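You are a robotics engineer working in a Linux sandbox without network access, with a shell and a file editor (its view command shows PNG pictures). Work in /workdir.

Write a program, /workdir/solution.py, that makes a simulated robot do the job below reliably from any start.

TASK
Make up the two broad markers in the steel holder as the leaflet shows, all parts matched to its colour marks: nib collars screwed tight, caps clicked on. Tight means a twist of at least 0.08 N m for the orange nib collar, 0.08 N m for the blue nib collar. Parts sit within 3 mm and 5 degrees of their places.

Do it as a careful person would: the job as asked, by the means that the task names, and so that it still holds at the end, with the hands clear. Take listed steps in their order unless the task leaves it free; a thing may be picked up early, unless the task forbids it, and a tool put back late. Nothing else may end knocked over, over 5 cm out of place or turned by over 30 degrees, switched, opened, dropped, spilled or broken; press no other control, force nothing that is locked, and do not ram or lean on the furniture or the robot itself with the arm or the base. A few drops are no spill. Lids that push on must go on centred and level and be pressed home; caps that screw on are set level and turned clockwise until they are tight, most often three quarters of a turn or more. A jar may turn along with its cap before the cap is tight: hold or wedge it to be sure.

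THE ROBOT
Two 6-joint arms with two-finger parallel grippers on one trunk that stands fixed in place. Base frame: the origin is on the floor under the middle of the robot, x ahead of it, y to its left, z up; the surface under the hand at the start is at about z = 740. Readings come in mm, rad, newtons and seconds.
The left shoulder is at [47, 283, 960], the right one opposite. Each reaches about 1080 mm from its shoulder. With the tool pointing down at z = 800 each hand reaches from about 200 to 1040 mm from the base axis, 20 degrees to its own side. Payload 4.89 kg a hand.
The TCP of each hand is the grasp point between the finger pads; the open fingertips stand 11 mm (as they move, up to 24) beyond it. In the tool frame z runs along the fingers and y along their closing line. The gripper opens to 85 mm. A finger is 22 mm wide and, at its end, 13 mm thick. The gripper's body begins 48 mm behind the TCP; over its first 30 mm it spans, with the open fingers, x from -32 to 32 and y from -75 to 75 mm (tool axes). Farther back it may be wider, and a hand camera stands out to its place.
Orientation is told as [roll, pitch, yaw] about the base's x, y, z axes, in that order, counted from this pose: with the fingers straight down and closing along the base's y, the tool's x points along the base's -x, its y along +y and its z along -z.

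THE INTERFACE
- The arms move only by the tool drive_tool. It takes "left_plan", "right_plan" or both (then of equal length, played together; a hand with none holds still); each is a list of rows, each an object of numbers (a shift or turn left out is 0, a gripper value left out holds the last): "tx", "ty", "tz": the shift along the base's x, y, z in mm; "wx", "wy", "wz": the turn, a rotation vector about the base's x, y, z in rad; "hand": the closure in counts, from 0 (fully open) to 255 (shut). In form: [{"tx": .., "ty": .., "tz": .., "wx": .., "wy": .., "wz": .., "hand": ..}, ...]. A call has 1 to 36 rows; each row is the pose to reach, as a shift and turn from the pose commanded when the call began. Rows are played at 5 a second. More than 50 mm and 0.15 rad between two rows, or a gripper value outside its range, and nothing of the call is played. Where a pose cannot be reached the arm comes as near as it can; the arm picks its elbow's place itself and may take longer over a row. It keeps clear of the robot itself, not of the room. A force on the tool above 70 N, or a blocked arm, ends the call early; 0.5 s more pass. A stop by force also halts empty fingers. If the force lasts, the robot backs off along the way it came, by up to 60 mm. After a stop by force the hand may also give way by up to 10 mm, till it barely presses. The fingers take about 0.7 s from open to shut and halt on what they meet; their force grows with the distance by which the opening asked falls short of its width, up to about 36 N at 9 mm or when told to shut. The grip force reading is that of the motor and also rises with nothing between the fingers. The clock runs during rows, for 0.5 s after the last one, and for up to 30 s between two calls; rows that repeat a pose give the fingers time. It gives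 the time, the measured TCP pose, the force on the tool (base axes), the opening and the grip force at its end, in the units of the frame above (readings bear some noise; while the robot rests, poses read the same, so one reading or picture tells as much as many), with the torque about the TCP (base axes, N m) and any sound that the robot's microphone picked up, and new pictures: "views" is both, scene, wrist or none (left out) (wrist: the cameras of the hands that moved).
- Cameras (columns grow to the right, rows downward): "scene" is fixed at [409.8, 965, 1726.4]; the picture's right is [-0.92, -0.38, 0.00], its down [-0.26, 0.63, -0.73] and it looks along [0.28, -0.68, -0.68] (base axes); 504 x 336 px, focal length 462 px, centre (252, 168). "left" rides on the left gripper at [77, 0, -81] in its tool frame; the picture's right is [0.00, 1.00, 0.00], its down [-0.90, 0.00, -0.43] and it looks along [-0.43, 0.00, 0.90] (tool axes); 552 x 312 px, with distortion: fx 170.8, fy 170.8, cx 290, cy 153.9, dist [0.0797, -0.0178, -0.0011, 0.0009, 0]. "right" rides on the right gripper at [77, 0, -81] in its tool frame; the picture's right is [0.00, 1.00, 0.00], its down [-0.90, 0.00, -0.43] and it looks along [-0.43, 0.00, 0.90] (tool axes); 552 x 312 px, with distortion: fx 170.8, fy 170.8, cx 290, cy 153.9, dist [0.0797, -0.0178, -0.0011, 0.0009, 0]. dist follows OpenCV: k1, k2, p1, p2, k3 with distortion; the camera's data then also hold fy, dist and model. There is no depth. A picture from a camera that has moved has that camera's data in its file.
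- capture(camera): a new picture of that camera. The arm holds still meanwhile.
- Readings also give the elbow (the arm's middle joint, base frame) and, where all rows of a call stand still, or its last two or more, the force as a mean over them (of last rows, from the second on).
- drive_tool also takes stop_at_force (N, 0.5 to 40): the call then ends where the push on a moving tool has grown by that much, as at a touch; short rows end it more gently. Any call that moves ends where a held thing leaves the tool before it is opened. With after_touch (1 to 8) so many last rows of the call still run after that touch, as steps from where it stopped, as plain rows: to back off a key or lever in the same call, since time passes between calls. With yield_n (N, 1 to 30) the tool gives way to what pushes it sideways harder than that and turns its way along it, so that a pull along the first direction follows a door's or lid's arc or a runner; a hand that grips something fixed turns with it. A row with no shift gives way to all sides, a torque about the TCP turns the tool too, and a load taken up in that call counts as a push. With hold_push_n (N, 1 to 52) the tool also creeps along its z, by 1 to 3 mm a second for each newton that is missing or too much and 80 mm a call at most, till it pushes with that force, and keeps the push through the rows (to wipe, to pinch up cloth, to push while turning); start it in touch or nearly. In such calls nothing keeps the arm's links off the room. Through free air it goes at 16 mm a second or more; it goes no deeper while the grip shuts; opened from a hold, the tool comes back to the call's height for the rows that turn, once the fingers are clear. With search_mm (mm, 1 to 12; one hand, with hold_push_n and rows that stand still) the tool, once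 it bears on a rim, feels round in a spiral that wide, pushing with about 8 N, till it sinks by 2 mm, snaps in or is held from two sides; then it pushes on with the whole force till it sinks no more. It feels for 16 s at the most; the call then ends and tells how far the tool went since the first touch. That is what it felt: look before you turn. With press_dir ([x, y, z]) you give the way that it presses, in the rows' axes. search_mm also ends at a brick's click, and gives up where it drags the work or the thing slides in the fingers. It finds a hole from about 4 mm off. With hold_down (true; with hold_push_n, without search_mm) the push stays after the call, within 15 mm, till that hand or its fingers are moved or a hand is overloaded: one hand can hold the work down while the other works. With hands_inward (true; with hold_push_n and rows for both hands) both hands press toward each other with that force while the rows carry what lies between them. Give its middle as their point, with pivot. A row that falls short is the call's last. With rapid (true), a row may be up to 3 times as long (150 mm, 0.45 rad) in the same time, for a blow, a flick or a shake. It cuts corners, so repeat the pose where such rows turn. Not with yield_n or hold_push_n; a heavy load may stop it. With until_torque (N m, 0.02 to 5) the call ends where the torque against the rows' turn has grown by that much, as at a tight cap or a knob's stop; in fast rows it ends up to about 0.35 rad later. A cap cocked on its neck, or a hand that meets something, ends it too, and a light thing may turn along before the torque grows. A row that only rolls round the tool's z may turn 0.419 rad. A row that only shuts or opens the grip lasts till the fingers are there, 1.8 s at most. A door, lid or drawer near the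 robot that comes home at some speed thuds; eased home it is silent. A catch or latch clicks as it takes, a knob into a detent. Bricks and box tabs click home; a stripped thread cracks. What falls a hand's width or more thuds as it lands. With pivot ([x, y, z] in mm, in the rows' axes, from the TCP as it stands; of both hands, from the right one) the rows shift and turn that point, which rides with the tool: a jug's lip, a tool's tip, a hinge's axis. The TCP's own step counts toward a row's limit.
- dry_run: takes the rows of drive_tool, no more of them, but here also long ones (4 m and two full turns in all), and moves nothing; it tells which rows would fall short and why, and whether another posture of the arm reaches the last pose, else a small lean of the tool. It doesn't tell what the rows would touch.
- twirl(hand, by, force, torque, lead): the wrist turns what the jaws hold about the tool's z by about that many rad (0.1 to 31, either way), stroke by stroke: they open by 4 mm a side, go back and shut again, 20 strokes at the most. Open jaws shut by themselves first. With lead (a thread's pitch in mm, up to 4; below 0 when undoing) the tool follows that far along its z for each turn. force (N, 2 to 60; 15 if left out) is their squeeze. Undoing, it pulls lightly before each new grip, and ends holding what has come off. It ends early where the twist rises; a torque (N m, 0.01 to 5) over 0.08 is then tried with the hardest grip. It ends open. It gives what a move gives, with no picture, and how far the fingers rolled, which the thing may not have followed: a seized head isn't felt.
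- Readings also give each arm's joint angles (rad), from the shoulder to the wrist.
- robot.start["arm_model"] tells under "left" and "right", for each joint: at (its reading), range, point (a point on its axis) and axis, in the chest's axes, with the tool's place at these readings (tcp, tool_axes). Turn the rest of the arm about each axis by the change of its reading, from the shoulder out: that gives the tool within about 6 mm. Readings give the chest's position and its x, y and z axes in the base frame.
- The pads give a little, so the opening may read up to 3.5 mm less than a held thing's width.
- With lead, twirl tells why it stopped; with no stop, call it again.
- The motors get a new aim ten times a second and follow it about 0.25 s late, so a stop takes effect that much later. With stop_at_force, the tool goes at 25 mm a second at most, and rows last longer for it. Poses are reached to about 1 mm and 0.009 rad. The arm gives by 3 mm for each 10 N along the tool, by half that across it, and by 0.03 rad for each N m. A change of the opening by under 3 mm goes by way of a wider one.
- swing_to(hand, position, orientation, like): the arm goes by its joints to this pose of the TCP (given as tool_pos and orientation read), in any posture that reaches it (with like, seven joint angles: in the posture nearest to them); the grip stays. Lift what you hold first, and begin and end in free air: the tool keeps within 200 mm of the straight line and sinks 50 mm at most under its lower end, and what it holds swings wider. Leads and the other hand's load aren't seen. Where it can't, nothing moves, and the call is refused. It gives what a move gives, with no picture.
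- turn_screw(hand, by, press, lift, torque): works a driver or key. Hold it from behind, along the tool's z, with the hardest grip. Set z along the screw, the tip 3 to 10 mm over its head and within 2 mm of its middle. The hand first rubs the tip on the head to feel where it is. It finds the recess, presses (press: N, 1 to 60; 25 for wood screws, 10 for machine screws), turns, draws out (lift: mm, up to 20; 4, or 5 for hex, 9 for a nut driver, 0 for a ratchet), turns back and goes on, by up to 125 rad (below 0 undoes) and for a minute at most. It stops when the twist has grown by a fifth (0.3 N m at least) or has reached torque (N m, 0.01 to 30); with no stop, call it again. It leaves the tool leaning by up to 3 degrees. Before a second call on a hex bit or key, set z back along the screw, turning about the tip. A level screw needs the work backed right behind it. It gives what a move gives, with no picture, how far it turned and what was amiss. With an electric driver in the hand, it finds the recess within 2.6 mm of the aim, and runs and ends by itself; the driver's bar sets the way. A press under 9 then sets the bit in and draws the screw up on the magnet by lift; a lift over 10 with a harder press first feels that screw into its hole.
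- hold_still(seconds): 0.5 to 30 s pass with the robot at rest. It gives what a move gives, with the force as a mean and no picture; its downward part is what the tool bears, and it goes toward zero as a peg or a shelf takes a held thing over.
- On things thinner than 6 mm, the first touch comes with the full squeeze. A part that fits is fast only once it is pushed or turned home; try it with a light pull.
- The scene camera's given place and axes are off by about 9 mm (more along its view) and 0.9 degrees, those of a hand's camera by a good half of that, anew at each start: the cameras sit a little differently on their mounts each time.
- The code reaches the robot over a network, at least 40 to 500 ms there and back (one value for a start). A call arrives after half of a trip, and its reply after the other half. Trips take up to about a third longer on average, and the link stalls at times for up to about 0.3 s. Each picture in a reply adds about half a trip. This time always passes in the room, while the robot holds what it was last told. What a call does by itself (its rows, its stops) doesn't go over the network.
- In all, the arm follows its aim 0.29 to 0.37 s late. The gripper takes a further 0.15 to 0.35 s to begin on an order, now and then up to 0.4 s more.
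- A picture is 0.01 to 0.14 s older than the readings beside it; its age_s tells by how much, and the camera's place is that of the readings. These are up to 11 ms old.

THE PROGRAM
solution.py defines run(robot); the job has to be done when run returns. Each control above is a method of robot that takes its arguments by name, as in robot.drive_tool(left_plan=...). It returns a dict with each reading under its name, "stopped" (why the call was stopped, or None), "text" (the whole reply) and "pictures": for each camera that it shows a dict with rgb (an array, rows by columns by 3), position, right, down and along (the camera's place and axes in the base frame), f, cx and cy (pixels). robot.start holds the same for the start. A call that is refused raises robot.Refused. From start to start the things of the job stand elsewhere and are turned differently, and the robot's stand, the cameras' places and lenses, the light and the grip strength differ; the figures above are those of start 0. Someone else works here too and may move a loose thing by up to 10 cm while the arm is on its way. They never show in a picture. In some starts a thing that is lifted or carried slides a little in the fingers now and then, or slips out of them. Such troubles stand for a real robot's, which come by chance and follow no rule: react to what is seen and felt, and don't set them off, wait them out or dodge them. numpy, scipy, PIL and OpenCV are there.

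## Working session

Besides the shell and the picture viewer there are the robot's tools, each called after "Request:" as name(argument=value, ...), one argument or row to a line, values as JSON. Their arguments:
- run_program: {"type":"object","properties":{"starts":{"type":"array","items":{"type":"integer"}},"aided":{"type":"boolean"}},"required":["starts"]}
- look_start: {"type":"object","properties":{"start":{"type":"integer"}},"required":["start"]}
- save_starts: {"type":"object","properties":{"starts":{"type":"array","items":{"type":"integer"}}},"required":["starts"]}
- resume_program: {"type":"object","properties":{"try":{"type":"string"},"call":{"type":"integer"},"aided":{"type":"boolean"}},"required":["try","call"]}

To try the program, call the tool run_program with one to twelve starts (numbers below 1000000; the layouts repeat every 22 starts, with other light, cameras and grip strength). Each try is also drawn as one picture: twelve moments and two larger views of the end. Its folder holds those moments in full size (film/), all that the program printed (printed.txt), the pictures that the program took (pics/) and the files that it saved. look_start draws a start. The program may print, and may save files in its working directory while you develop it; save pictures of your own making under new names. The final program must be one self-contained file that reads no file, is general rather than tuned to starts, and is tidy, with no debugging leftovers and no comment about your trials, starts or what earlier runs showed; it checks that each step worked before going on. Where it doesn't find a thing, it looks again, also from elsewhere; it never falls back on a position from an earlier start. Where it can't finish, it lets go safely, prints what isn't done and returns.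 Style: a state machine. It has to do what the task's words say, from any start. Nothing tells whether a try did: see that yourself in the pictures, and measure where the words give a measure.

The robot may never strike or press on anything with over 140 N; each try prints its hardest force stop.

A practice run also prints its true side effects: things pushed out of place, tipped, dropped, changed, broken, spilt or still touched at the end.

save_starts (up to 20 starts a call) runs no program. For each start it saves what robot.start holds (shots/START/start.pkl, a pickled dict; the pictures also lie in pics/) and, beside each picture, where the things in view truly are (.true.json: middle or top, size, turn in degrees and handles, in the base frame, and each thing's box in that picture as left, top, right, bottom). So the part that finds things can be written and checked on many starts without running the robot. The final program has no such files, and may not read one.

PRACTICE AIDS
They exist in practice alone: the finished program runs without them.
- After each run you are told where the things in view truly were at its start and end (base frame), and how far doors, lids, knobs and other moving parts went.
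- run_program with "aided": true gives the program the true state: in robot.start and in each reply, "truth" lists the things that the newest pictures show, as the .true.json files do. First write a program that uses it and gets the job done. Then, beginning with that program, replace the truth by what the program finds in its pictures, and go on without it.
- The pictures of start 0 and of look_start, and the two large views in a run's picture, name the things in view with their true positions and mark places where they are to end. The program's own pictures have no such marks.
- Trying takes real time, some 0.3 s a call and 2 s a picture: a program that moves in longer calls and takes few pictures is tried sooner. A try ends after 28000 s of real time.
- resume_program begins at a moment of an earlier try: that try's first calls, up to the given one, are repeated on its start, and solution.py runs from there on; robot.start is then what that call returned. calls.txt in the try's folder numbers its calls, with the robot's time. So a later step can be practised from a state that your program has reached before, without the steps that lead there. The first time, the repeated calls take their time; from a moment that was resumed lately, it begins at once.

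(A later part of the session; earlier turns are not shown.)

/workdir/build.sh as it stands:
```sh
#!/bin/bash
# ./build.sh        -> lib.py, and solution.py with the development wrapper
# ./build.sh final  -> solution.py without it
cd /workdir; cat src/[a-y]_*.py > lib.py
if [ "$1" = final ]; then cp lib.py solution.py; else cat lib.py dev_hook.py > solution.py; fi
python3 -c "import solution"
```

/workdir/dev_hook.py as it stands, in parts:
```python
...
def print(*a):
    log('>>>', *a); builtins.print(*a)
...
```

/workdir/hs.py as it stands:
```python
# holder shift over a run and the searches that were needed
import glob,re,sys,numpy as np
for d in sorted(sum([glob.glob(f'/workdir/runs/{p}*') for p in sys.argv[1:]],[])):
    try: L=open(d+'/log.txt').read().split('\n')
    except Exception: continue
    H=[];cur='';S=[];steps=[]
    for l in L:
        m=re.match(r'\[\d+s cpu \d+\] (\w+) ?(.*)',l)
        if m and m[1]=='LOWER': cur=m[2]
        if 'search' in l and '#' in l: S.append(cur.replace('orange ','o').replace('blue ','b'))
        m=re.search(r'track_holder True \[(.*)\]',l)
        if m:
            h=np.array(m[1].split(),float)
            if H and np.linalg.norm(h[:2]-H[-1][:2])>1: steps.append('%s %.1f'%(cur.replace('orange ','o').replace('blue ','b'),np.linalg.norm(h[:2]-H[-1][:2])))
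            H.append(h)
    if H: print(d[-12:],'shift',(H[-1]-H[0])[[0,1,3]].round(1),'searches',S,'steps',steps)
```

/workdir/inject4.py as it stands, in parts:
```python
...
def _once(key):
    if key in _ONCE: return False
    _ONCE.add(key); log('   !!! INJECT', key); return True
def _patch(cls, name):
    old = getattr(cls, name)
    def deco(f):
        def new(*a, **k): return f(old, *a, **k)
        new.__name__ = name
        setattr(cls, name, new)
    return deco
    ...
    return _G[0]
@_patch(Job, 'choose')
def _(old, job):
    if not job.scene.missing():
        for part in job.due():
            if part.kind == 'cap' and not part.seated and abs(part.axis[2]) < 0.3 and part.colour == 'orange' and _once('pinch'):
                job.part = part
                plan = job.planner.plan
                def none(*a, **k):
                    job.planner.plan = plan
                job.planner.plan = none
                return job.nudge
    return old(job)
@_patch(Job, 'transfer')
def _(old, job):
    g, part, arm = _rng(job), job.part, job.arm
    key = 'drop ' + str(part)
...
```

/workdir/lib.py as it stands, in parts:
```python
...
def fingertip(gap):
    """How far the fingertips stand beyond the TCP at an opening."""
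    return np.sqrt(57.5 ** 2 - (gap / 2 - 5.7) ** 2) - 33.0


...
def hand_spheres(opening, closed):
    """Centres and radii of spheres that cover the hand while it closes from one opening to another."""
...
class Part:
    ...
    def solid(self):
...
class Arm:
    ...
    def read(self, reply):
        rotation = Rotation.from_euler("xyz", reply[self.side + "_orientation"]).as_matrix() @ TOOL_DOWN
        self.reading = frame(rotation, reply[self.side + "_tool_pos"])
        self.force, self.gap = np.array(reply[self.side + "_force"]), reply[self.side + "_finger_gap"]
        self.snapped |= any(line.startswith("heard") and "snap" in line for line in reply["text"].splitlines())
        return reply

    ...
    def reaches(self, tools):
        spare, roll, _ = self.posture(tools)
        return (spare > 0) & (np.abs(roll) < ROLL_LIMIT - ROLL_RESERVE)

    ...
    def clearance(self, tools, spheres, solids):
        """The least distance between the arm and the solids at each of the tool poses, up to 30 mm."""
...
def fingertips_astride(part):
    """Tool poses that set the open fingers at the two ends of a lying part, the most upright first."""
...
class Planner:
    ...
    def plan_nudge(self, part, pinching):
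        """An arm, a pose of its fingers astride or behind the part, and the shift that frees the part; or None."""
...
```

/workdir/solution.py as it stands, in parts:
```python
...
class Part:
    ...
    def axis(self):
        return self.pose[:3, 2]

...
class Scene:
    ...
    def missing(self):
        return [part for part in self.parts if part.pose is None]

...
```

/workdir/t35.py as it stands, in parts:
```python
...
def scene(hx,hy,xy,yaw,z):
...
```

Request:
run_program(
  starts=[134,135,136,137,138,139],
)

```text
start 134: the program ran to its end; ended at 835 s after 280 calls; force stops 0; side effects: none; picture: runs/029_start134/film.png
truly, at the start (base frame, mm): orange marker barrel middle [741.0, -319.0, 785.0], turned -94.0 degrees; orange ink cartridge middle [841.0, -57.0, 798.0], turned -90.0 degrees; blue marker barrel middle [684.0, 163.0, 793.0], turned -105.0 degrees; blue ink cartridge middle [841.0, 7.0, 798.0], turned -90.0 degrees; orange nib collar middle [750.0, 137.0, 775.0], turned -179.0 degrees; orange broad marker cap middle [600.0, -83.0, 754.0], turned 84.0 degrees; blue nib collar middle [787.0, -39.0, 775.0], turned -173.0 degrees; blue broad marker cap middle [885.0, 172.0, 766.0], turned 172.0 degrees; steel marker holder middle [726.0, -25.0, 766.0], turned -90.0 degrees; marker project board middle [766.0, -25.0, 757.0], turned -90.0 degrees
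truly, at the end (base frame, mm): orange marker barrel middle [726.0, 15.0, 801.0], turned -91.0 degrees; blue marker barrel middle [726.0, -65.0, 801.0], turned 178.0 degrees; orange nib collar middle [726.0, 15.0, 863.0], turned -165.0 degrees; orange broad marker cap middle [726.0, 15.0, 879.0], turned -137.0 degrees; blue nib collar middle [726.0, -65.0, 863.0], turned 178.0 degrees; blue broad marker cap middle [726.0, -65.0, 879.0], turned -176.0 degrees
both markers are made up
clock 835 calls 280 pics 66 cpu 89

start 135: the program ran to its end; ended at 852 s after 288 calls; force stops 0; side effects: none; picture: runs/029_start135/film.png
truly, at the start (base frame, mm): orange marker barrel middle [786.0, -152.0, 793.0], turned 30.0 degrees; orange ink cartridge middle [841.0, -57.0, 798.0], turned -90.0 degrees; blue marker barrel middle [955.0, 112.0, 756.0], turned -173.0 degrees; blue ink cartridge middle [841.0, 7.0, 798.0], turned -90.0 degrees; orange nib collar middle [642.0, 78.0, 775.0], turned 94.0 degrees; orange broad marker cap middle [931.0, -76.0, 758.0], turned -58.0 degrees; blue nib collar middle [667.0, -236.0, 775.0], turned 68.0 degrees; blue broad marker cap middle [916.0, -198.0, 755.0], turned 90.0 degrees; steel marker holder middle [726.0, -25.0, 766.0], turned -90.0 degrees; marker project board middle [766.0, -25.0, 757.0], turned -90.0 degrees
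truly, at the end (base frame, mm): orange marker barrel middle [726.0, 15.0, 801.0], turned -2.0 degrees; blue marker barrel middle [726.0, -65.0, 801.0], turned -1.0 degrees; orange nib collar middle [726.0, 15.0, 863.0], turned 117.0 degrees; orange broad marker cap middle [726.0, 15.0, 879.0], turned -92.0 degrees; blue nib collar middle [726.0, -65.0, 863.0], turned 54.0 degrees; blue broad marker cap middle [726.0, -65.0, 879.0], turned 45.0 degrees
the orange cap is no longer where it was
both markers are made up
clock 852 calls 288 pics 71 cpu 92

start 136: the program ran to its end; ended at 855 s after 253 calls; force stops 0; side effects: none; picture: runs/029_start136/film.png
truly, at the start (base frame, mm): orange marker barrel middle [757.0, -242.0, 756.0], turned 178.0 degrees; orange ink cartridge middle [891.0, 43.0, 798.0], turned -90.0 degrees; blue marker barrel middle [835.0, 211.0, 793.0], turned -156.0 degrees; blue ink cartridge middle [891.0, 107.0, 798.0], turned -90.0 degrees; orange nib collar middle [712.0, 361.0, 755.0], turned -7.0 degrees; orange broad marker cap middle [925.0, -45.0, 766.0], turned 165.0 degrees; blue nib collar middle [932.0, 137.0, 775.0], turned 179.0 degrees; blue broad marker cap middle [694.0, 152.0, 766.0], turned 66.0 degrees; steel marker holder middle [776.0, 75.0, 766.0], turned -90.0 degrees
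truly, at the end (base frame, mm): orange marker barrel middle [777.0, 115.0, 801.0], turned -91.0 degrees; blue marker barrel middle [775.0, 35.0, 801.0], turned 90.0 degrees; orange nib collar middle [777.0, 115.0, 863.0], turned -127.0 degrees; orange broad marker cap middle [777.0, 115.0, 879.0], turned 155.0 degrees; blue nib collar middle [775.0, 35.0, 863.0], turned -178.0 degrees; blue broad marker cap middle [775.0, 35.0, 879.0], turned 30.0 degrees
both markers are made up
clock 855 calls 253 pics 63 cpu 82

start 137: the program ran to its end; ended at 746 s after 243 calls; force stops 0; side effects: none; picture: runs/029_start137/film.png
truly, at the start (base frame, mm): orange marker barrel middle [673.0, 272.0, 793.0], turned -39.0 degrees; orange ink cartridge middle [841.0, 93.0, 798.0], turned -90.0 degrees; blue marker barrel middle [749.0, 386.0, 785.0], turned 56.0 degrees; blue ink cartridge middle [841.0, 157.0, 798.0], turned -90.0 degrees; orange nib collar middle [608.0, 63.0, 767.0], turned -34.0 degrees; orange broad marker cap middle [756.0, -78.0, 766.0], turned -34.0 degrees; blue nib collar middle [647.0, 4.0, 775.0], turned -61.0 degrees; blue broad marker cap middle [637.0, 153.0, 766.0], turned 107.0 degrees; steel marker holder middle [726.0, 125.0, 766.0], turned -90.0 degrees
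truly, at the end (base frame, mm): orange marker barrel middle [726.0, 165.0, 801.0], turned -2.0 degrees; blue marker barrel middle [725.0, 84.0, 801.0], turned 0.0 degrees; orange nib collar middle [726.0, 165.0, 863.0], turned -18.0 degrees; orange broad marker cap middle [726.0, 165.0, 879.0], turned -11.0 degrees; blue nib collar middle [725.0, 84.0, 863.0], turned -28.0 degrees; blue broad marker cap middle [725.0, 84.0, 879.0], turned 45.0 degrees
both markers are made up
clock 746 calls 243 pics 63 cpu 76

start 138: the program ran to its end; ended at 891 s after 315 calls; force stops 0; side effects: none; picture: runs/029_start138/film.png
truly, at the start (base frame, mm): orange marker barrel middle [920.0, -127.0, 785.0], turned -42.0 degrees; orange ink cartridge middle [841.0, -57.0, 798.0], turned -90.0 degrees; blue marker barrel middle [852.0, -176.0, 793.0], turned 125.0 degrees; blue ink cartridge middle [841.0, 7.0, 798.0], turned -90.0 degrees; orange nib collar middle [839.0, 61.0, 775.0], turned -39.0 degrees; orange broad marker cap middle [672.0, -153.0, 766.0], turned -128.0 degrees; blue nib collar middle [931.0, -26.0, 767.0], turned -29.0 degrees; blue broad marker cap middle [614.0, -160.0, 758.0], turned -42.0 degrees; steel marker holder middle [726.0, -25.0, 766.0], turned -90.0 degrees; marker project board middle [766.0, -25.0, 757.0], turned -90.0 degrees
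truly, at the end (base frame, mm): orange marker barrel middle [726.0, 18.0, 801.0], turned -91.0 degrees; blue marker barrel middle [725.0, -63.0, 801.0], turned -180.0 degrees; orange nib collar middle [726.0, 18.0, 863.0], turned 25.0 degrees; orange broad marker cap middle [726.0, 18.0, 879.0], turned -141.0 degrees; blue nib collar middle [725.0, -63.0, 863.0], turned -49.0 degrees; blue broad marker cap middle [725.0, -63.0, 879.0], turned -45.0 degrees
lower: the blue collar stopped 10 mm too high
transfer: the orange cap left the fingers
both markers are made up
clock 891 calls 315 pics 69 cpu 92

start 139: the program ran to its end; ended at 853 s after 323 calls; force stops 0; side effects: none; picture: runs/029_start139/film.png
truly, at the start (base frame, mm): orange marker barrel middle [854.0, -348.0, 785.0], turned -33.0 degrees; orange ink cartridge middle [891.0, -107.0, 798.0], turned -90.0 degrees; blue marker barrel middle [657.0, 116.0, 785.0], turned -155.0 degrees; blue ink cartridge middle [891.0, -43.0, 798.0], turned -90.0 degrees; orange nib collar middle [796.0, 86.0, 775.0], turned 89.0 degrees; orange broad marker cap middle [886.0, 3.0, 766.0], turned -30.0 degrees; blue nib collar middle [1009.0, -225.0, 753.0], turned -98.0 degrees; blue broad marker cap middle [857.0, 177.0, 755.0], turned 178.0 degrees; steel marker holder middle [776.0, -75.0, 766.0], turned -90.0 degrees; marker project board middle [816.0, -75.0, 757.0], turned -90.0 degrees
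truly, at the end (base frame, mm): orange marker barrel middle [776.0, -35.0, 801.0], turned 0.0 degrees; blue marker barrel middle [775.0, -115.0, 801.0], turned -92.0 degrees; orange nib collar middle [776.0, -35.0, 863.0], turned 105.0 degrees; orange broad marker cap middle [776.0, -35.0, 879.0], turned 10.0 degrees; blue nib collar middle [775.0, -115.0, 863.0], turned -76.0 degrees; blue broad marker cap middle [775.0, -115.0, 879.0], turned -11.0 degrees
the blue cap is no longer where it was
both markers are made up
clock 853 calls 323 pics 74 cpu 92
```

```bash
cd /workdir; for s in 134 135 136 137 138 139; do echo == $s; grep -n -E '!!!|plan_nudge|>>>' runs/029_start$s/log.txt; done; python3 hs.py 029
```

```text
== 134
380:   !!! INJECT pinch
386:      .plan_nudge none
387:      .plan_nudge left tool [ 599.3 -116.1  768.6] z [0.0, 0.0, -1.0] shift [ 0.4 40.   0. ]
496:   !!! INJECT drop blue cap
497:   !!! spot False 2999 [958.1  37.3 757. ]
538:>>> both markers are made up
== 135
407:>>> the orange cap is no longer where it was
504:   !!! INJECT drop blue cap
505:   !!! spot False 2999 [1040.9  148.9  757. ]
580:>>> both markers are made up
== 136
479:   !!! INJECT drop blue cap
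480:   !!! spot False 2999 [1027.7  257.7  757. ]
520:>>> both markers are made up
== 137
448:   !!! INJECT drop blue cap
449:   !!! spot False 2999 [984.9 124.1 757. ]
490:>>> both markers are made up
== 138
366:>>> lower: the blue collar stopped 10 mm too high
463:>>> transfer: the orange cap left the fingers
505:   !!! INJECT drop blue cap
506:   !!! spot False 2999 [997.5 154.7 757. ]
606:>>> both markers are made up
== 139
501:>>> the blue cap is no longer where it was
551:   !!! INJECT drop blue cap
552:   !!! spot False 2999 [1080.2   13.6  757. ]
632:>>> both markers are made up
029_start134 shift [ 0.3 -0.2 -0.4] searches ['ocollar'] steps []
029_start135 shift [-0.2 -0.2 -0.6] searches [] steps []
029_start136 shift [-0.2  0.2 -0.4] searches ['ocollar'] steps []
029_start137 shift [-0.6  0.2 -0.6] searches ['ocollar'] steps []
029_start138 shift [-0.5  2.6 -0.4] searches ['ocollar', 'ocollar', 'bcollar', 'bcollar'] steps ['ocollar 1.3', 'bcollar 1.7']
029_start139 shift [-0.2 -0.1 -0.4] searches ['ocollar', 'bcollar'] steps []
```

```bash
cd /workdir; cat hs.py; sed -n 290,400p runs/029_start138/log.txt | cut -c1-260
```

```text
# holder shift over a run and the searches that were needed
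import glob,re,sys,numpy as np
for d in sorted(sum([glob.glob(f'/workdir/runs/{p}*') for p in sys.argv[1:]],[])):
    try: L=open(d+'/log.txt').read().split('\n')
    except Exception: continue
    H=[];cur='';S=[];steps=[]
    for l in L:
        m=re.match(r'\[\d+s cpu \d+\] (\w+) ?(.*)',l)
        if m and m[1]=='LOWER': cur=m[2]
        if 'search' in l and '#' in l: S.append(cur.replace('orange ','o').replace('blue ','b'))
        m=re.search(r'track_holder True \[(.*)\]',l)
        if m:
            h=np.array(m[1].split(),float)
            if H and np.linalg.norm(h[:2]-H[-1][:2])>1: steps.append('%s %.1f'%(cur.replace('orange ','o').replace('blue ','b'),np.linalg.norm(h[:2]-H[-1][:2])))
            H.append(h)
    if H: print(d[-12:],'shift',(H[-1]-H[0])[[0,1,3]].round(1),'searches',S,'steps',steps)
[428s cpu 64] RELEASE orange collar
    #162 drive l 1  [725.6  15.3 871.4] f [ 0.5 -0.6  1.3] gap 43.9  
      = aim-pose [ 0.   0.  -0.1]
[429s cpu 64] INSPECT orange collar
    #163 drive l 8  [725.3  15.5 933.8] f [ 1.1 -0.4 -0.7] gap 43.9  
    #164 drive l 8  [690.3  15.7 939.5] f [-1.  -0.6  0.6] gap 43.9  
    #165 drive l 1 {'views': 'wrist'} [690.3  15.7 939.4] f [ 0.4 -0.7  0.5] gap 43.9  pic 41
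    #166 drive l 12  [712.7  50.6 939.9] f [0.3 0.1 0.2] gap 43.9  
    #167 drive l 1 {'views': 'wrist'} [712.7  50.5 940. ] f [-0.3 -0.3 -0.1] gap 43.9  pic 42
      .best_fit n=6 share 0.55
      .best_fit n=4 share 0.66
      .fit_in_seat 0.66 over 4.7 at [726.3  15.4 841. ]
      = aim-pose [-0.4 -0.3  0.6]
[439s cpu 65] SCREW orange collar
    #168 drive l 12  [725.9  15.3 925.9] f [0.5 0.2 0. ] gap 43.9  
    #169 drive l 1  [726.   15.4 927. ] f [0.2 1.  1. ] gap 43.9  
    #170 drive l 13 {'stop_a': 5} [726.7  14.4 870.4] f [ 0.4 -0.4 -0.2] gap 43.9  
    #171 twirl l 0 {'by': 14.591551902732766, 'force': 20, 'torque': 0.18, 'lead': 3.0} [725.7  16.3 866.5] f [ 0.  -0.1 -0.5] gap 45.6 fingers rolled: 12.514 | strokes: 7 | stopped: the twist at the wrist rose to the torque asked for 
    #172 drive l 1  [725.7  16.3 866.5] f [ 0.8 -0.1 -0.3] gap 44.3  
      = aim-pose [0. 0. 0.]
[511s cpu 65] INSPECT orange collar
    #173 drive l 8  [726.4  15.8 934.5] f [ 0.  -0.1 -0.4] gap 44.7  
    #174 drive l 9  [690.2  13.9 940. ] f [-0.1  0.8  0.5] gap 44.6  
    #175 drive l 1 {'views': 'wrist'} [690.2  13.9 940.1] f [ 0.6  0.6 -0.4] gap 44.6  pic 43
    #176 drive l 12  [711.8  49.8 940.1] f [-1.1  0.4 -1.3] gap 44.6  
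    #177 drive l 1 {'views': 'wrist'} [711.7  49.8 940.2] f [ 0.1  0.3 -0.2] gap 44.6  pic 44
      .best_fit n=6 share 0.53
      .best_fit n=4 share 0.62
      .fit_in_seat 0.62 over 0.1 at [725.5  15.6 836.4]
      = aim-pose [0.8 0.7 0.6]
[521s cpu 66] CHOOSE orange collar
      .adopt right cost 2.2 take[lean 15 az 21 yaw 21 z 772] leave[lean 15 az 0 yaw 0 z 868] SEAT
[521s cpu 66] APPROACH blue collar
    #178 drive l 2  [712.   49.8 942.3] f [-0.8  0.5 -0.2] gap 44.7  
    #179 drive l 16  [ 518.9  471.3 1010.7] f [0.  0.4 0.1] gap 44.5  
    #180 drive r 20  [909.3 -32.2 839. ] f [-0.5  0.7  0.1] gap 43.6  
    #181 drive r 1 {'views': 'wrist'} [909.3 -32.1 839. ] f [ 0.6  1.  -0.2] gap 43.6  pic 45
      .refine blue collar 0.83 [931.  -26.8 767.3]
    #182 drive r 4  [927.2 -27.8 829. ] f [-0.2 -0.1 -0.6] gap 43.6  
    #183 drive r 1 {'views': 'wrist'} [927.2 -27.8 829.2] f [-0.5 -0.4 -1.1] gap 43.6  pic 46
      .refine blue collar 0.88 [930.7 -26.7 767.3]
      = aim-pose [ 0.7  0.2 -0.6]
[535s cpu 67] GRASP blue collar
    #184 drive r 13 {'stop_a': 5} [926.  -28.8 771.7] f [-0.4 -0.8 -0.9] gap 43.6  
    #185 drive r 1  [927.4 -27.2 771.5] f [-0.2 -0.1 -0.6] gap 43.6  
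    #186 drive r 1  [927.5 -27.4 771.2] f [-0.3  0.2 -0.7] gap 29.7  
      = aim-pose [ 0.1 -0.2  0.5]
[542s cpu 67] TRANSFER blue collar
    #187 drive r 4  [927.4 -27.5 799.9] f [ 0.5 -0.5  0.4] gap 29.7  
    #188 drive r 17  [762.2 -63.3 911.9] f [ 0.1  0.  -0.1] gap 29.7  
    #189 drive r 1 {'views': 'wrist'} [762.3 -63.3 911.7] f [ 0.4 -0.9  0.6] gap 29.7  pic 47
      .see_grip 0.56 middle [-2.4  0.5  4.9] pitch -15.0
      .best_fit n=12 share 0.56
      .see_grip 0.56 middle [-2.4  0.5  4.9] pitch -15.0
      .best_fit n=22 share 0.58
      .see_grip 0.58 middle [-2.7  0.5  5. ] pitch -17.6
      .update_grip 0.3 grip [-2.5  0.5  4.6]
      .track_holder True [725.2 -24.4 784.3  -0.5]
      .track_barrel True [725.1 -64.6 756.7]
      = aim-pose [ 0.5 -1.3  0.5]
[549s cpu 68] LOWER blue collar
    #190 drive r 5  [720.  -63.1 911.7] f [ 0.3  0.  -0.1] gap 29.7  
    #191 drive r 6 {'stop_a': 4} [720.6 -64.6 890.3] f [ 0.3 -0.4 -0.5] gap 29.7  
    #192 drive r 1  [721.  -65.2 891.2] f [ 0.3 -0.5 -0.4] gap 29.7  
    #193 drive r 1  [722.2 -64.7 891.1] f [ 0.2  0.4 -0.9] gap 29.7  
    #194 drive r 14 {'stop_a': 4} [723.4 -64.1 877.1] f [0.2 0.4 1.1] gap 29.7 stopped in row 9 (right hand): touch 
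    #195 drive r 5 {'hold_p': 10, 'search': 4} [721.7 -67.8 877.5] f [1.4 0.  5.7] gap 29.7 the right went: [-1.8, -3.9, 0.3] 
    #196 drive r 3  [721.8 -67.8 877.5] f [1.2 1.1 5.5] gap 29.7  
    #197 drive r 3  [721.3 -67.9 877.8] f [-0.1  1.6  2.6] gap 29.7  
    #198 drive r 3  [720.9 -67.2 877.8] f [0.1 0.3 0.5] gap 29.7  
    #199 drive r 8 {'stop_a': 4} [721.4 -67.  877.9] f [0.3 0.  0. ] gap 29.7 stopped in row 3 (right hand): touch 
    #200 drive r 5 {'hold_p': 8} [722.2 -66.7 877.1] f [ 1.4 -0.2  8.3] gap 29.7  
    #201 drive r 3  [722.5 -67.  877.2] f [ 0.8 -0.5  3.4] gap 29.7  
    #202 drive r 3  [721.9 -67.1 877.3] f [0.8 1.  2.9] gap 29.7  
    #203 drive r 3  [721.9 -67.1 877.5] f [ 0.3 -0.3  0. ] gap 29.7  
      = aim-pose [0. 0. 0.]
>>> lower: the blue collar stopped 10 mm too high
[586s cpu 68] RECOVER blue collar
      = aim-pose [0. 0. 0.]
[586s cpu 68] TRANSFER blue collar
    #204 drive r 5  [721.3 -67.4 905. ] f [ 0.1 -0.2  0.2] gap 29.7  
    #205 drive r 5  [762. -64. 911.] f [-0.5 -0.5 -0.5] gap 29.7  
    #206 drive r 1 {'views': 'wrist'} [762.  -63.8 910.6] f [-0.2 -0.4 -0.9] gap 29.7  pic 48
      .see_grip 0.49 middle [-2.4  0.5  4.7] pitch -15.0
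      .best_fit n=12 share 0.53
      .see_grip 0.53 middle [-2.5  0.5  4.4] pitch -15.0
      .best_fit n=22 share 0.56
      .see_grip 0.56 middle [-2.8  0.6  4.9] pitch -18.2
      .best_fit n=143 share 0.60
      .see_grip 0.60 middle [-2.9  0.5  5. ] pitch -19.1
      .update_grip 0.2 grip [-2.5  0.5  4.6]
      .track_holder True [725.2 -24.2 784.3  -0.2]
      .track_barrel True [725.3 -64.6 756.7]
      = aim-pose [-0.2 -1.   1.6]
[590s cpu 72] LOWER blue collar
    #207 drive r 5  [721.3 -62.8 912.2] f [-1.1 -0.2 -0.9] gap 29.7  
    #208 drive r 6 {'stop_a': 4} [722.1 -64.2 890.6] f [ 0.2 -1.  -0.6] gap 29.7  
    #209 drive r 1  [722.4 -65.2 890.6] f [0.6 0.  0.5] gap 29.7  
    #210 drive r 1  [722.1 -64.2 891.7] f [-0.5  1.   0.2] gap 29.7  
    #211 drive r 1  [721.6 -65.3 891.2] f [ 0.1 -0.3 -0.9] gap 29.7  
    #212 drive r 14 {'stop_a': 4} [721.6 -65.2 877.3] f [0.1 0.  0.3] gap 29.7 stopped in row 10 (right hand): touch 
    #213 drive r 5 {'hold_p': 10, 'search': 4} [720.8 -60.9 872.5] f [-1.4  0.5  5.6] gap 29.7 the right went: [-1.0, 4.3, -4.7] 
    #214 drive r 3  [721.8 -60.7 872.5] f [-1.5 -0.1  4.5] gap 29.7  
    #215 drive r 3  [721.1 -61.1 872.6] f [-0.3  2.7 -0.1] gap 29.7  
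    #216 drive r 3  [721.1 -60.7 872.7] f [0.1 1.6 0.2] gap 29.7  
    #217 drive r 6 {'stop_a': 4} [721.7 -60.3 872.5] f [ 0.1 -0.3  1.6] gap 29.7 stopped in row 3 (right hand): touch 
    #218 drive r 5 {'hold_p': 8} [721.6 -60.3 872.4] f [ 0.  -0.2  7.7] gap 29.7  
    #219 drive r 3  [721.7 -60.2 872.4] f [-0.1 -0.2  4.5] gap 29.7  
    #220 drive r 3  [721.  -60.5 872.6] f [0.4 0.8 2.9] gap 29.7  
    #221 drive r 3  [721.1 -60.4 872.6] f [ 0.5 -0.3  2.9] gap 29.7  
    #222 drive r 3  [720.9 -60.1 873.4] f [ 0.   0.2 -0.3] gap 29.7  
```

```bash
cd /workdir; sed -n 378,402p runs/029_start134/log.txt | cut -c1-220; cat t35.py; sed -n 1,120p src/b_shapes.py; sed -n 160,212p src/b_shapes.py
```

```text
      .fit_in_seat 0.63 over -0.5 at [725.  -64.8 835.4]
      = aim-pose [0.3 0.7 0.6]
   !!! INJECT pinch
[643s cpu 70] NUDGE orange cap
    #206 drive r 13  [606.3 -44.6 843.7] f [ 0.1  0.4 -0.3] gap 44.3  
    #207 drive r 1 {'views': 'wrist'} [606.3 -44.5 843.8] f [-1.1  0.8  0.4] gap 44.3  pic 52
      .refine orange cap 0.96 [599.6 -82.7 755.1]
      .adopt none
      .plan_nudge none
      .plan_nudge left tool [ 599.3 -116.1  768.6] z [0.0, 0.0, -1.0] shift [ 0.4 40.   0. ]
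    #208 drive r 2  [606.1 -45.4 849. ] f [-0.3  0.4 -0.2] gap 44.3  
    #209 drive r 16  [ 520.1 -471.7 1009.3] f [ 0.2  1.1 -0.6] gap 44.3  
    #210 drive l 20  [ 598.9 -116.8  803. ] f [-0.4 -0.3  0.4] gap 0.0  
    #211 drive l 9 {'stop_a': 3} [ 598.6 -116.6  767.7] f [-0.6 -0.3  0. ] gap 0.0  
    #212 drive l 12 {'stop_a': 6} [599.6 -76.4 767.6] f [0.  0.5 0.3] gap 0.0  
      = aim-pose [0. 0. 0.]
[672s cpu 78] LOCATE orange cap
    #213 drive l 13  [597.8 -77.9 889.4] f [ 0.7  0.4 -0.3] gap 0.0  
    #214 drive l 18  [570.5 -63.4 927.9] f [ 0.1 -0.5 -0.2] gap 0.0  
    #215 drive l 1 {'views': 'wrist'} [570.5 -63.3 927.9] f [-0.1  0.  -1.5] gap 0.0  pic 53
      = aim-pose [1.7 0.3 0.3]
[680s cpu 78] LOCATE orange cap
    #216 drive l 2  [570.6 -63.3 930.6] f [-0.2 -0.6 -0.1] gap 0.0  
    #217 drive l 18  [ 519.6  468.9 1008.1] f [-0.4  0.3  0.1] gap 0.0  
    #218 drive r 18  [603.  -90.9 928.7] f [-0.2  0.1 -0.2] gap 44.3  
import sys; a=sys.argv[1:]; sys.argv=['x','0','0']
from ideal import *
import lib
def scene(hx,hy,xy,yaw,z):
    rb=Fake();job=Job(rb);rb.job=job;s=job.scene
    for a in job.crew.arms: a.bias=np.eye(4);a.aim=a.pose;rb.T[a.side]=a.pose
    layout(0,s);s.holder.place=np.array([hx,hy,784.,0]);s.leaflet=Leaflet(np.array([hx+266+97,hy,740.]),0.,LEAFLET_HALF,740+LEAFLET_HEIGHT)
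    p=s.parts[7]
    for q in s.parts[:7]: q.pose=s.seat(q);q.seated=True
    R=turn(Z*yaw)@turn(Y*np.pi/2);p.pose=frame(R,np.r_[hx+xy[0],hy+xy[1],z]-R@p.shape.middle)
    return job,s,p


# ---------------------------------------------------------------- shapes

HOLDER_TOP_HALF, BEVEL_DEPTH = (30.05, 72.9), 0.4
SOCKET_SPACING, SOCKET_HALF = 80.1, 16.77
MARK_X, MARK_HALF = -23.52, (4.14, 15.96)
BOARD_LEVEL, TABLE_LEVEL = -36.0, -44.0
BLOCK_X, BLOCK_LEVEL, SLOT_Y, SLOT_LEVEL = 115.0, -10.0, 32.0, -34.0
LEAFLET_HALF, LEAFLET_HEIGHT, LEAFLET_LEAN = (97.0, 212.0), 267.0, np.radians(30)
LEAFLET_PRINT = {"orange": [(-90, 69), (51, 116), (51, 100), (58, 40), (117, 129), (69, 204)],
                 "blue": [(-164, 69), (0, 109), (0, 93), (6, 33), (157, 128), (35, 199)]}
OUTLINE_INSET = 0.4  # the colour seems to end this far inside a part's surface
OPENING_SPARE = 14.0
MOUNT_SPREAD = np.array([4.0, 4.0, 7.0, 0.007, 0.007, 0.007])


def fingertip(gap):
    """How far the fingertips stand beyond the TCP at an opening."""
    return np.sqrt(57.5 ** 2 - (gap / 2 - 5.7) ** 2) - 33.0


def finger_boxes(gap):
    """Boxes in the tool's frame that cover the fingers, their links and the palm."""
    tip, inner = fingertip(gap), gap / 2
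    one_side = [((-11, inner, tip - 20), (11, inner + 9, tip)),
                ((-11, inner, tip - 38), (11, inner + 15, tip - 20)),
                ((-19, inner + 2, tip - 58), (19, inner + 32, tip - 38)),
                ((-20, 9, -85), (20, 63 + gap / 10, tip - 58))]
    mirrored = [((low[0], -high[1], low[2]), (high[0], -low[1], high[2])) for low, high in one_side]
    return one_side + mirrored + [((-32, -40, -90), (32, 40, -60))]


BODY_BOXES = [((-32, -40, -80), (32, 40, -48)), ((-66, -42, -150), (42, 42, -80)), ((42, -24, -125), (100, 24, -66))]


@functools.lru_cache(16)
def hand_spheres(opening, closed):
    """Centres and radii of spheres that cover the hand while it closes from one opening to another."""
    tip, inner = fingertip(closed), opening / 2
    finger = [((-11, inner, tip - 38), (11, inner + 13, tip), 6, 0),
              ((-14, inner + 7, tip - 58), (14, inner + 28, tip - 42), 10, 4),
              ((-16, 40, -85), (16, 58 + opening / 7, tip - 62), 14, 5)]
    boxes = finger + [((low[0], -high[1], low[2]), (high[0], -low[1], high[2]), *rest) for low, high, *rest in finger]
    spheres = []
    for low, high, spacing, radius in boxes + [(np.add(low, 4), np.add(high, -4), 19, 8) for low, high in BODY_BOXES]:
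        grid = lattice(*(np.linspace(a, b, 2 + int((b - a) / spacing)) for a, b in zip(low, high)))
        shell = grid[(np.isclose(grid, low) | np.isclose(grid, high)).any(1)]
        spheres.append(np.c_[shell, np.full(len(shell), radius)])
    return np.vstack(spheres)


class Shape:
    """One kind of part: convex pieces stacked from the foot up, in the part's colour or white."""

    def __init__(self, pieces, width, seat, entry, play, hold, labels=(), square=False, leans=(0, 90)):
        self.pieces, self.labels, self.width, self.square = pieces, labels, width, square
        self.seat, self.entry, self.play, self.hold, self.leans = seat, entry, play, hold, np.radians(leans)
        self.opening = width + OPENING_SPARE
        self.corners = np.vstack([corners for corners, _ in pieces])
        self.height = self.corners[:, 2].max()
        self.middle = np.array([0, 0, self.height / 2])
        self.sample_surface(6.5 if width > 20 else 4.5)

    def sample_surface(self, spacing):
        """Spreads points over the outside, with normals, colours and weights that favour small pieces."""
        planes = [ConvexHull(corners).equations for corners, _ in self.pieces]

        def depths(points):
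            return [np.c_[points, np.ones(len(points))] @ piece.T for piece in planes]

        across = np.arange(-3, 4) * spacing
        grid = lattice(across, across, np.arange(-0.3 * spacing, self.height + spacing, spacing))
        found = []
        for (_, coloured), piece, depth in zip(self.pieces, planes, depths(grid)):
            near = np.abs(depth.max(1)) <= spacing / 2 + 1e-6
            normals = piece[depth[near].argmax(1), :3]
            points = grid[near] - depth[near].max(1)[:, None] * normals
            outside = np.all([depth.max(1) > 0 for depth in depths(points + 0.5 * normals)], 0)
            weight = 1 / outside.sum() ** 0.7 if coloured else 0.5 / outside.sum() ** 0.7
            found.append(np.c_[points, normals, np.full((len(points), 2), (coloured, weight))][outside])
        found = np.vstack(found)
        self.points, self.normals, self.coloured = found[:, :3], found[:, 3:6], found[:, 6] > 0
        self.weights = found[:, 7] / found[:, 7].sum()
        for label in self.labels:
            self.coloured &= ~np.all((self.points > label.min(0) - 0.5) & (self.points < label.max(0) + 0.5), 1)

    def exposure(self, directions):
        """How much each surface point counts when seen from each of the directions."""
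        above = self.points[:, 2] - self.pieces[0][0][-1, 2]
        slopes = directions[:, None, :2] / np.maximum(-directions[:, None, 2:], 1e-3)
        hidden = (above > 0) & (np.linalg.norm(self.points[:, :2] + slopes * above[:, None], axis=2) < self.width / 2)
        return np.maximum(directions @ self.normals.T, 0) * self.weights * ~hidden


def barrel_shape():
    label = np.array([(15.6, -10.1, 32.7), (15.6, 10.1, 32.7), (15.6, 10.1, 75.2), (15.6, -10.1, 75.2)])
    pieces = [(prism(rectangle(15.6, 15.6, 2), OUTLINE_INSET, 80.3), True), (prism(circle(9.7), 80.3, 90), False)]
    labels = [label @ turn(Z * quarter * np.pi / 2).T for quarter in range(4)]
    return Shape(pieces, 32, seat=-28, entry=28, play=20, hold=(34, 80), labels=labels, square=True)


def collar_shape():
    pieces = [(prism(circle(14.2), OUTLINE_INSET, 24.6, circle(14.7)), True),
              (prism(circle(10.9), 24.6, 41.3, circle(10.3)), False),
              (prism(rectangle(2.8, 7.3), 41.3, 54), True)]
    return Shape(pieces, 30, seat=52, entry=20, play=7.5, hold=(0, 24), leans=(0, 90, 111))


# seat: height of the foot over the holder's top when in place; entry: how far it sinks from the first
# possible touch; play: how far over its seat it may stand once it has gone in; hold: the stretch of
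# the axis that the pads may bear on; leans: how it can come to rest
SHAPES = {"barrel": barrel_shape(),
          "cartridge": Shape([(prism(circle(6.3), OUTLINE_INSET, 95.0), True)], 13,
                             seat=-24, entry=86, play=50, hold=(30, 96)),
          "collar": collar_shape(),
          "cap": Shape([(prism(circle(14.7), OUTLINE_INSET, 37), True)], 30,
                       seat=76.4, entry=30, play=3.5, hold=(0, 37))}



@dataclass(eq=False)
class Part:
    colour: str
    kind: str
    pose: np.ndarray = None
    views: list = field(default_factory=list)  # the pictures since it last moved
    last_place: np.ndarray = None
    misses: list = field(default_factory=list)  # camera place and own place, whenever a picture failed to show it
    seated: bool = False
    fastened: bool = False
    done: bool = False
    ends_known: bool = False
    searches: int = 0
    failures: int = 0

    def __str__(self):
        return f"{self.colour} {self.kind}"

    def lose(self):
        """Forgets where the part is, so that it is looked for afresh."""
        self.last_place = self.last_place if self.pose is None else self.middle
        self.pose, self.views, self.searches = None, [], 0
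        self.seated = self.fastened = self.done = self.ends_known = False

    @property
    def shape(self):
        return SHAPES[self.kind]

    @property
    def middle(self):
        return carry(self.pose, self.shape.middle)

    @property
    def axis(self):
        return self.pose[:3, 2]

    @property
    def standing(self):
        return abs(self.axis[2]) > 0.99

    @property
    def lead(self):
        """The level direction along which it lies, or across which it stands."""
        return unit((self.pose[:3, 0] if self.standing else self.axis) * (1, 1, 0))

    def solid(self):
        corners, yaw = carry(self.pose, self.shape.corners), np.arctan2(self.lead[1], self.lead[0])
        flat = corners @ turn(Z * yaw)
        low, high = flat.min(0), flat.max(0)
        half = (high - low)[:2] / 2
        rounding = half.min() if self.standing and not self.shape.square else 1.0
        return Solid(turn(Z * yaw) @ (low + high) / 2, yaw, half, high[2], rounding)
```

```bash
cd /workdir; cat > t37.py <<'E'
exec(open('t35.py').read())
job,s,p=scene(726,-25,(-126.4,-57.7),np.radians(84),755.1)
r=job.planner.plan_nudge(p,True);print(r)
solids=s.solids([p]);sp=hand_spheres(51,37)
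for t in fingertips_astride(p)[:8]:
    arm=job.crew.arms[0]
    print(t[:3,3].round(1),t[:3,2].round(2),[round(arm.clearance(t[None],sp,[q])[0],1) for q in solids+[p.solid()]],arm.reaches(t))
print(fingertip(37),fingertip(51),fingertip(33))
E
python3 t37.py
```

```text
(<lib.Arm object at 0x7ff6a606f4d0>, array([[ -1. ,   0.1,   0. , 599.6],
       [  0.1,   1. ,   0. , -82.7],
       [  0. ,   0. ,  -1. , 767.2],
       [  0. ,   0. ,   0. ,   1. ]]), array([15.3, 37. ,  0. ]))
[599.6 -82.7 767.2] [ 0.  0. -1.] [np.float64(4.1), np.float64(21.4), np.float64(30.0), np.float64(30.0), np.float64(30.0), np.float64(30.0), np.float64(5.2), np.float64(30.0), np.float64(15.6), np.float64(30.0), np.float64(7.2), np.float64(30.0), np.float64(30.0), np.float64(7.0)] True
[599.6 -82.7 767.2] [ 0.  0. -1.] [np.float64(4.1), np.float64(21.4), np.float64(30.0), np.float64(30.0), np.float64(30.0), np.float64(30.0), np.float64(30.0), np.float64(30.0), np.float64(30.0), np.float64(30.0), np.float64(30.0), np.float64(30.0), np.float64(30.0), np.float64(7.0)] True
[599.6 -82.7 767.2] [ 0.  0. -1.] [np.float64(4.1), np.float64(21.4), np.float64(30.0), np.float64(30.0), np.float64(30.0), np.float64(30.0), np.float64(5.2), np.float64(30.0), np.float64(15.6), np.float64(30.0), np.float64(7.2), np.float64(30.0), np.float64(30.0), np.float64(7.0)] True
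[599.6 -82.7 767.2] [ 0.  0. -1.] [np.float64(4.1), np.float64(21.4), np.float64(30.0), np.float64(30.0), np.float64(30.0), np.float64(30.0), np.float64(30.0), np.float64(30.0), np.float64(30.0), np.float64(30.0), np.float64(30.0), np.float64(30.0), np.float64(30.0), np.float64(7.0)] True
[601.8 -82.9 768.6] [-0.2  0.  -1. ] [np.float64(4.1), np.float64(22.2), np.float64(30.0), np.float64(30.0), np.float64(30.0), np.float64(30.0), np.float64(-9.5), np.float64(30.0), np.float64(0.7), np.float64(30.0), np.float64(-9.5), np.float64(30.0), np.float64(30.0), np.float64(7.0)] True
[601.8 -82.9 768.6] [-0.2  0.  -1. ] [np.float64(4.1), np.float64(22.2), np.float64(30.0), np.float64(30.0), np.float64(30.0), np.float64(30.0), np.float64(22.1), np.float64(30.0), np.float64(30.0), np.float64(30.0), np.float64(17.6), np.float64(30.0), np.float64(30.0), np.float64(7.0)] True
[597.4 -82.5 768.6] [ 0.2 -0.  -1. ] [np.float64(4.1), np.float64(20.1), np.float64(30.0), np.float64(30.0), np.float64(30.0), np.float64(30.0), np.float64(20.6), np.float64(30.0), np.float64(29.5), np.float64(30.0), np.float64(21.1), np.float64(30.0), np.float64(30.0), np.float64(7.0)] True
[597.4 -82.5 768.6] [ 0.2 -0.  -1. ] [np.float64(4.1), np.float64(20.1), np.float64(30.0), np.float64(30.0), np.float64(30.0), np.float64(30.0), np.float64(30.0), np.float64(30.0), np.float64(30.0), np.float64(30.0), np.float64(30.0), np.float64(30.0), np.float64(30.0), np.float64(7.0)] True
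23.057202927010188 20.98342338162707 23.47663233586082
```

```bash
cd /workdir; python3 - <<'E'
s=open('inject4.py').read()
s=s[:s.index("@_patch(Job, 'choose')")]+'''@_patch(Job, 'choose')
def _(old, job):
    if not job.scene.missing():
        caps = [p for p in job.scene.parts if p.kind == 'cap' and abs(p.axis[2]) < 0.3]
        for part, k in itertools.product(caps, range(2)):
            if _once('pinch %s %d' % (part, k)):
                job.part = part
                plan = job.planner.plan
                def none(*a, **k):
                    job.planner.plan = plan
                job.planner.plan = none
                return job.nudge
        return job.finish
    return old(job)
'''
open('inject5.py','w').write(s)
E
./build.sh; cat inject5.py >> solution.py; python3 -c "import solution"
```

```text
(no output)
```

Request:
run_program(
  starts=[135,139],
  aided=true,
)

```text
start 135: the program ran to its end; ended at 223 s after 62 calls; force stops 0; side effects: none; picture: runs/030_start135/film.png
truly, at the start (base frame, mm): orange marker barrel middle [786.0, -152.0, 793.0], turned 30.0 degrees; orange ink cartridge middle [841.0, -57.0, 798.0], turned -90.0 degrees; blue marker barrel middle [955.0, 112.0, 756.0], turned -173.0 degrees; blue ink cartridge middle [841.0, 7.0, 798.0], turned -90.0 degrees; orange nib collar middle [642.0, 78.0, 775.0], turned 94.0 degrees; orange broad marker cap middle [931.0, -76.0, 758.0], turned -58.0 degrees; blue nib collar middle [667.0, -236.0, 775.0], turned 68.0 degrees; blue broad marker cap middle [916.0, -198.0, 755.0], turned 90.0 degrees; steel marker holder middle [726.0, -25.0, 766.0], turned -90.0 degrees; marker project board middle [766.0, -25.0, 757.0], turned -90.0 degrees
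truly, at the end (base frame, mm): orange marker barrel middle [786.0, -152.0, 793.0], turned 30.0 degrees; orange ink cartridge middle [841.0, -57.0, 798.0], turned -90.0 degrees; blue marker barrel middle [955.0, 112.0, 756.0], turned -173.0 degrees; blue ink cartridge middle [841.0, 7.0, 798.0], turned -90.0 degrees; orange nib collar middle [642.0, 78.0, 775.0], turned 94.0 degrees; orange broad marker cap middle [931.0, -76.0, 758.0], turned -58.0 degrees; blue nib collar middle [667.0, -236.0, 775.0], turned 68.0 degrees; blue broad marker cap middle [957.0, -329.0, 755.0], turned 90.0 degrees
not done: orange barrel, blue barrel, orange cartridge, blue cartridge, orange collar, blue collar, orange cap, blue cap
clock 223 calls 62 pics 23 cpu 67

start 139: the program ran to its end; ended at 230 s after 63 calls; force stops 0; side effects: none; picture: runs/030_start139/film.png
truly, at the start (base frame, mm): orange marker barrel middle [854.0, -348.0, 785.0], turned -33.0 degrees; orange ink cartridge middle [891.0, -107.0, 798.0], turned -90.0 degrees; blue marker barrel middle [657.0, 116.0, 785.0], turned -155.0 degrees; blue ink cartridge middle [891.0, -43.0, 798.0], turned -90.0 degrees; orange nib collar middle [796.0, 86.0, 775.0], turned 89.0 degrees; orange broad marker cap middle [886.0, 3.0, 766.0], turned -30.0 degrees; blue nib collar middle [1009.0, -225.0, 753.0], turned -98.0 degrees; blue broad marker cap middle [857.0, 177.0, 755.0], turned 178.0 degrees; steel marker holder middle [776.0, -75.0, 766.0], turned -90.0 degrees; marker project board middle [816.0, -75.0, 757.0], turned -90.0 degrees
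truly, at the end (base frame, mm): orange marker barrel middle [854.0, -348.0, 785.0], turned -33.0 degrees; orange ink cartridge middle [891.0, -107.0, 798.0], turned -90.0 degrees; blue marker barrel middle [657.0, 116.0, 785.0], turned -155.0 degrees; blue ink cartridge middle [891.0, -43.0, 798.0], turned -90.0 degrees; orange nib collar middle [796.0, 86.0, 775.0], turned 89.0 degrees; orange broad marker cap middle [886.0, 3.0, 766.0], turned -30.0 degrees; blue nib collar middle [1009.0, -225.0, 753.0], turned -98.0 degrees; blue broad marker cap middle [835.0, 190.0, 755.0], turned 18.0 degrees
not done: orange barrel, blue barrel, orange cartridge, blue cartridge, orange collar, blue collar, orange cap, blue cap
clock 230 calls 63 pics 23 cpu 81
```

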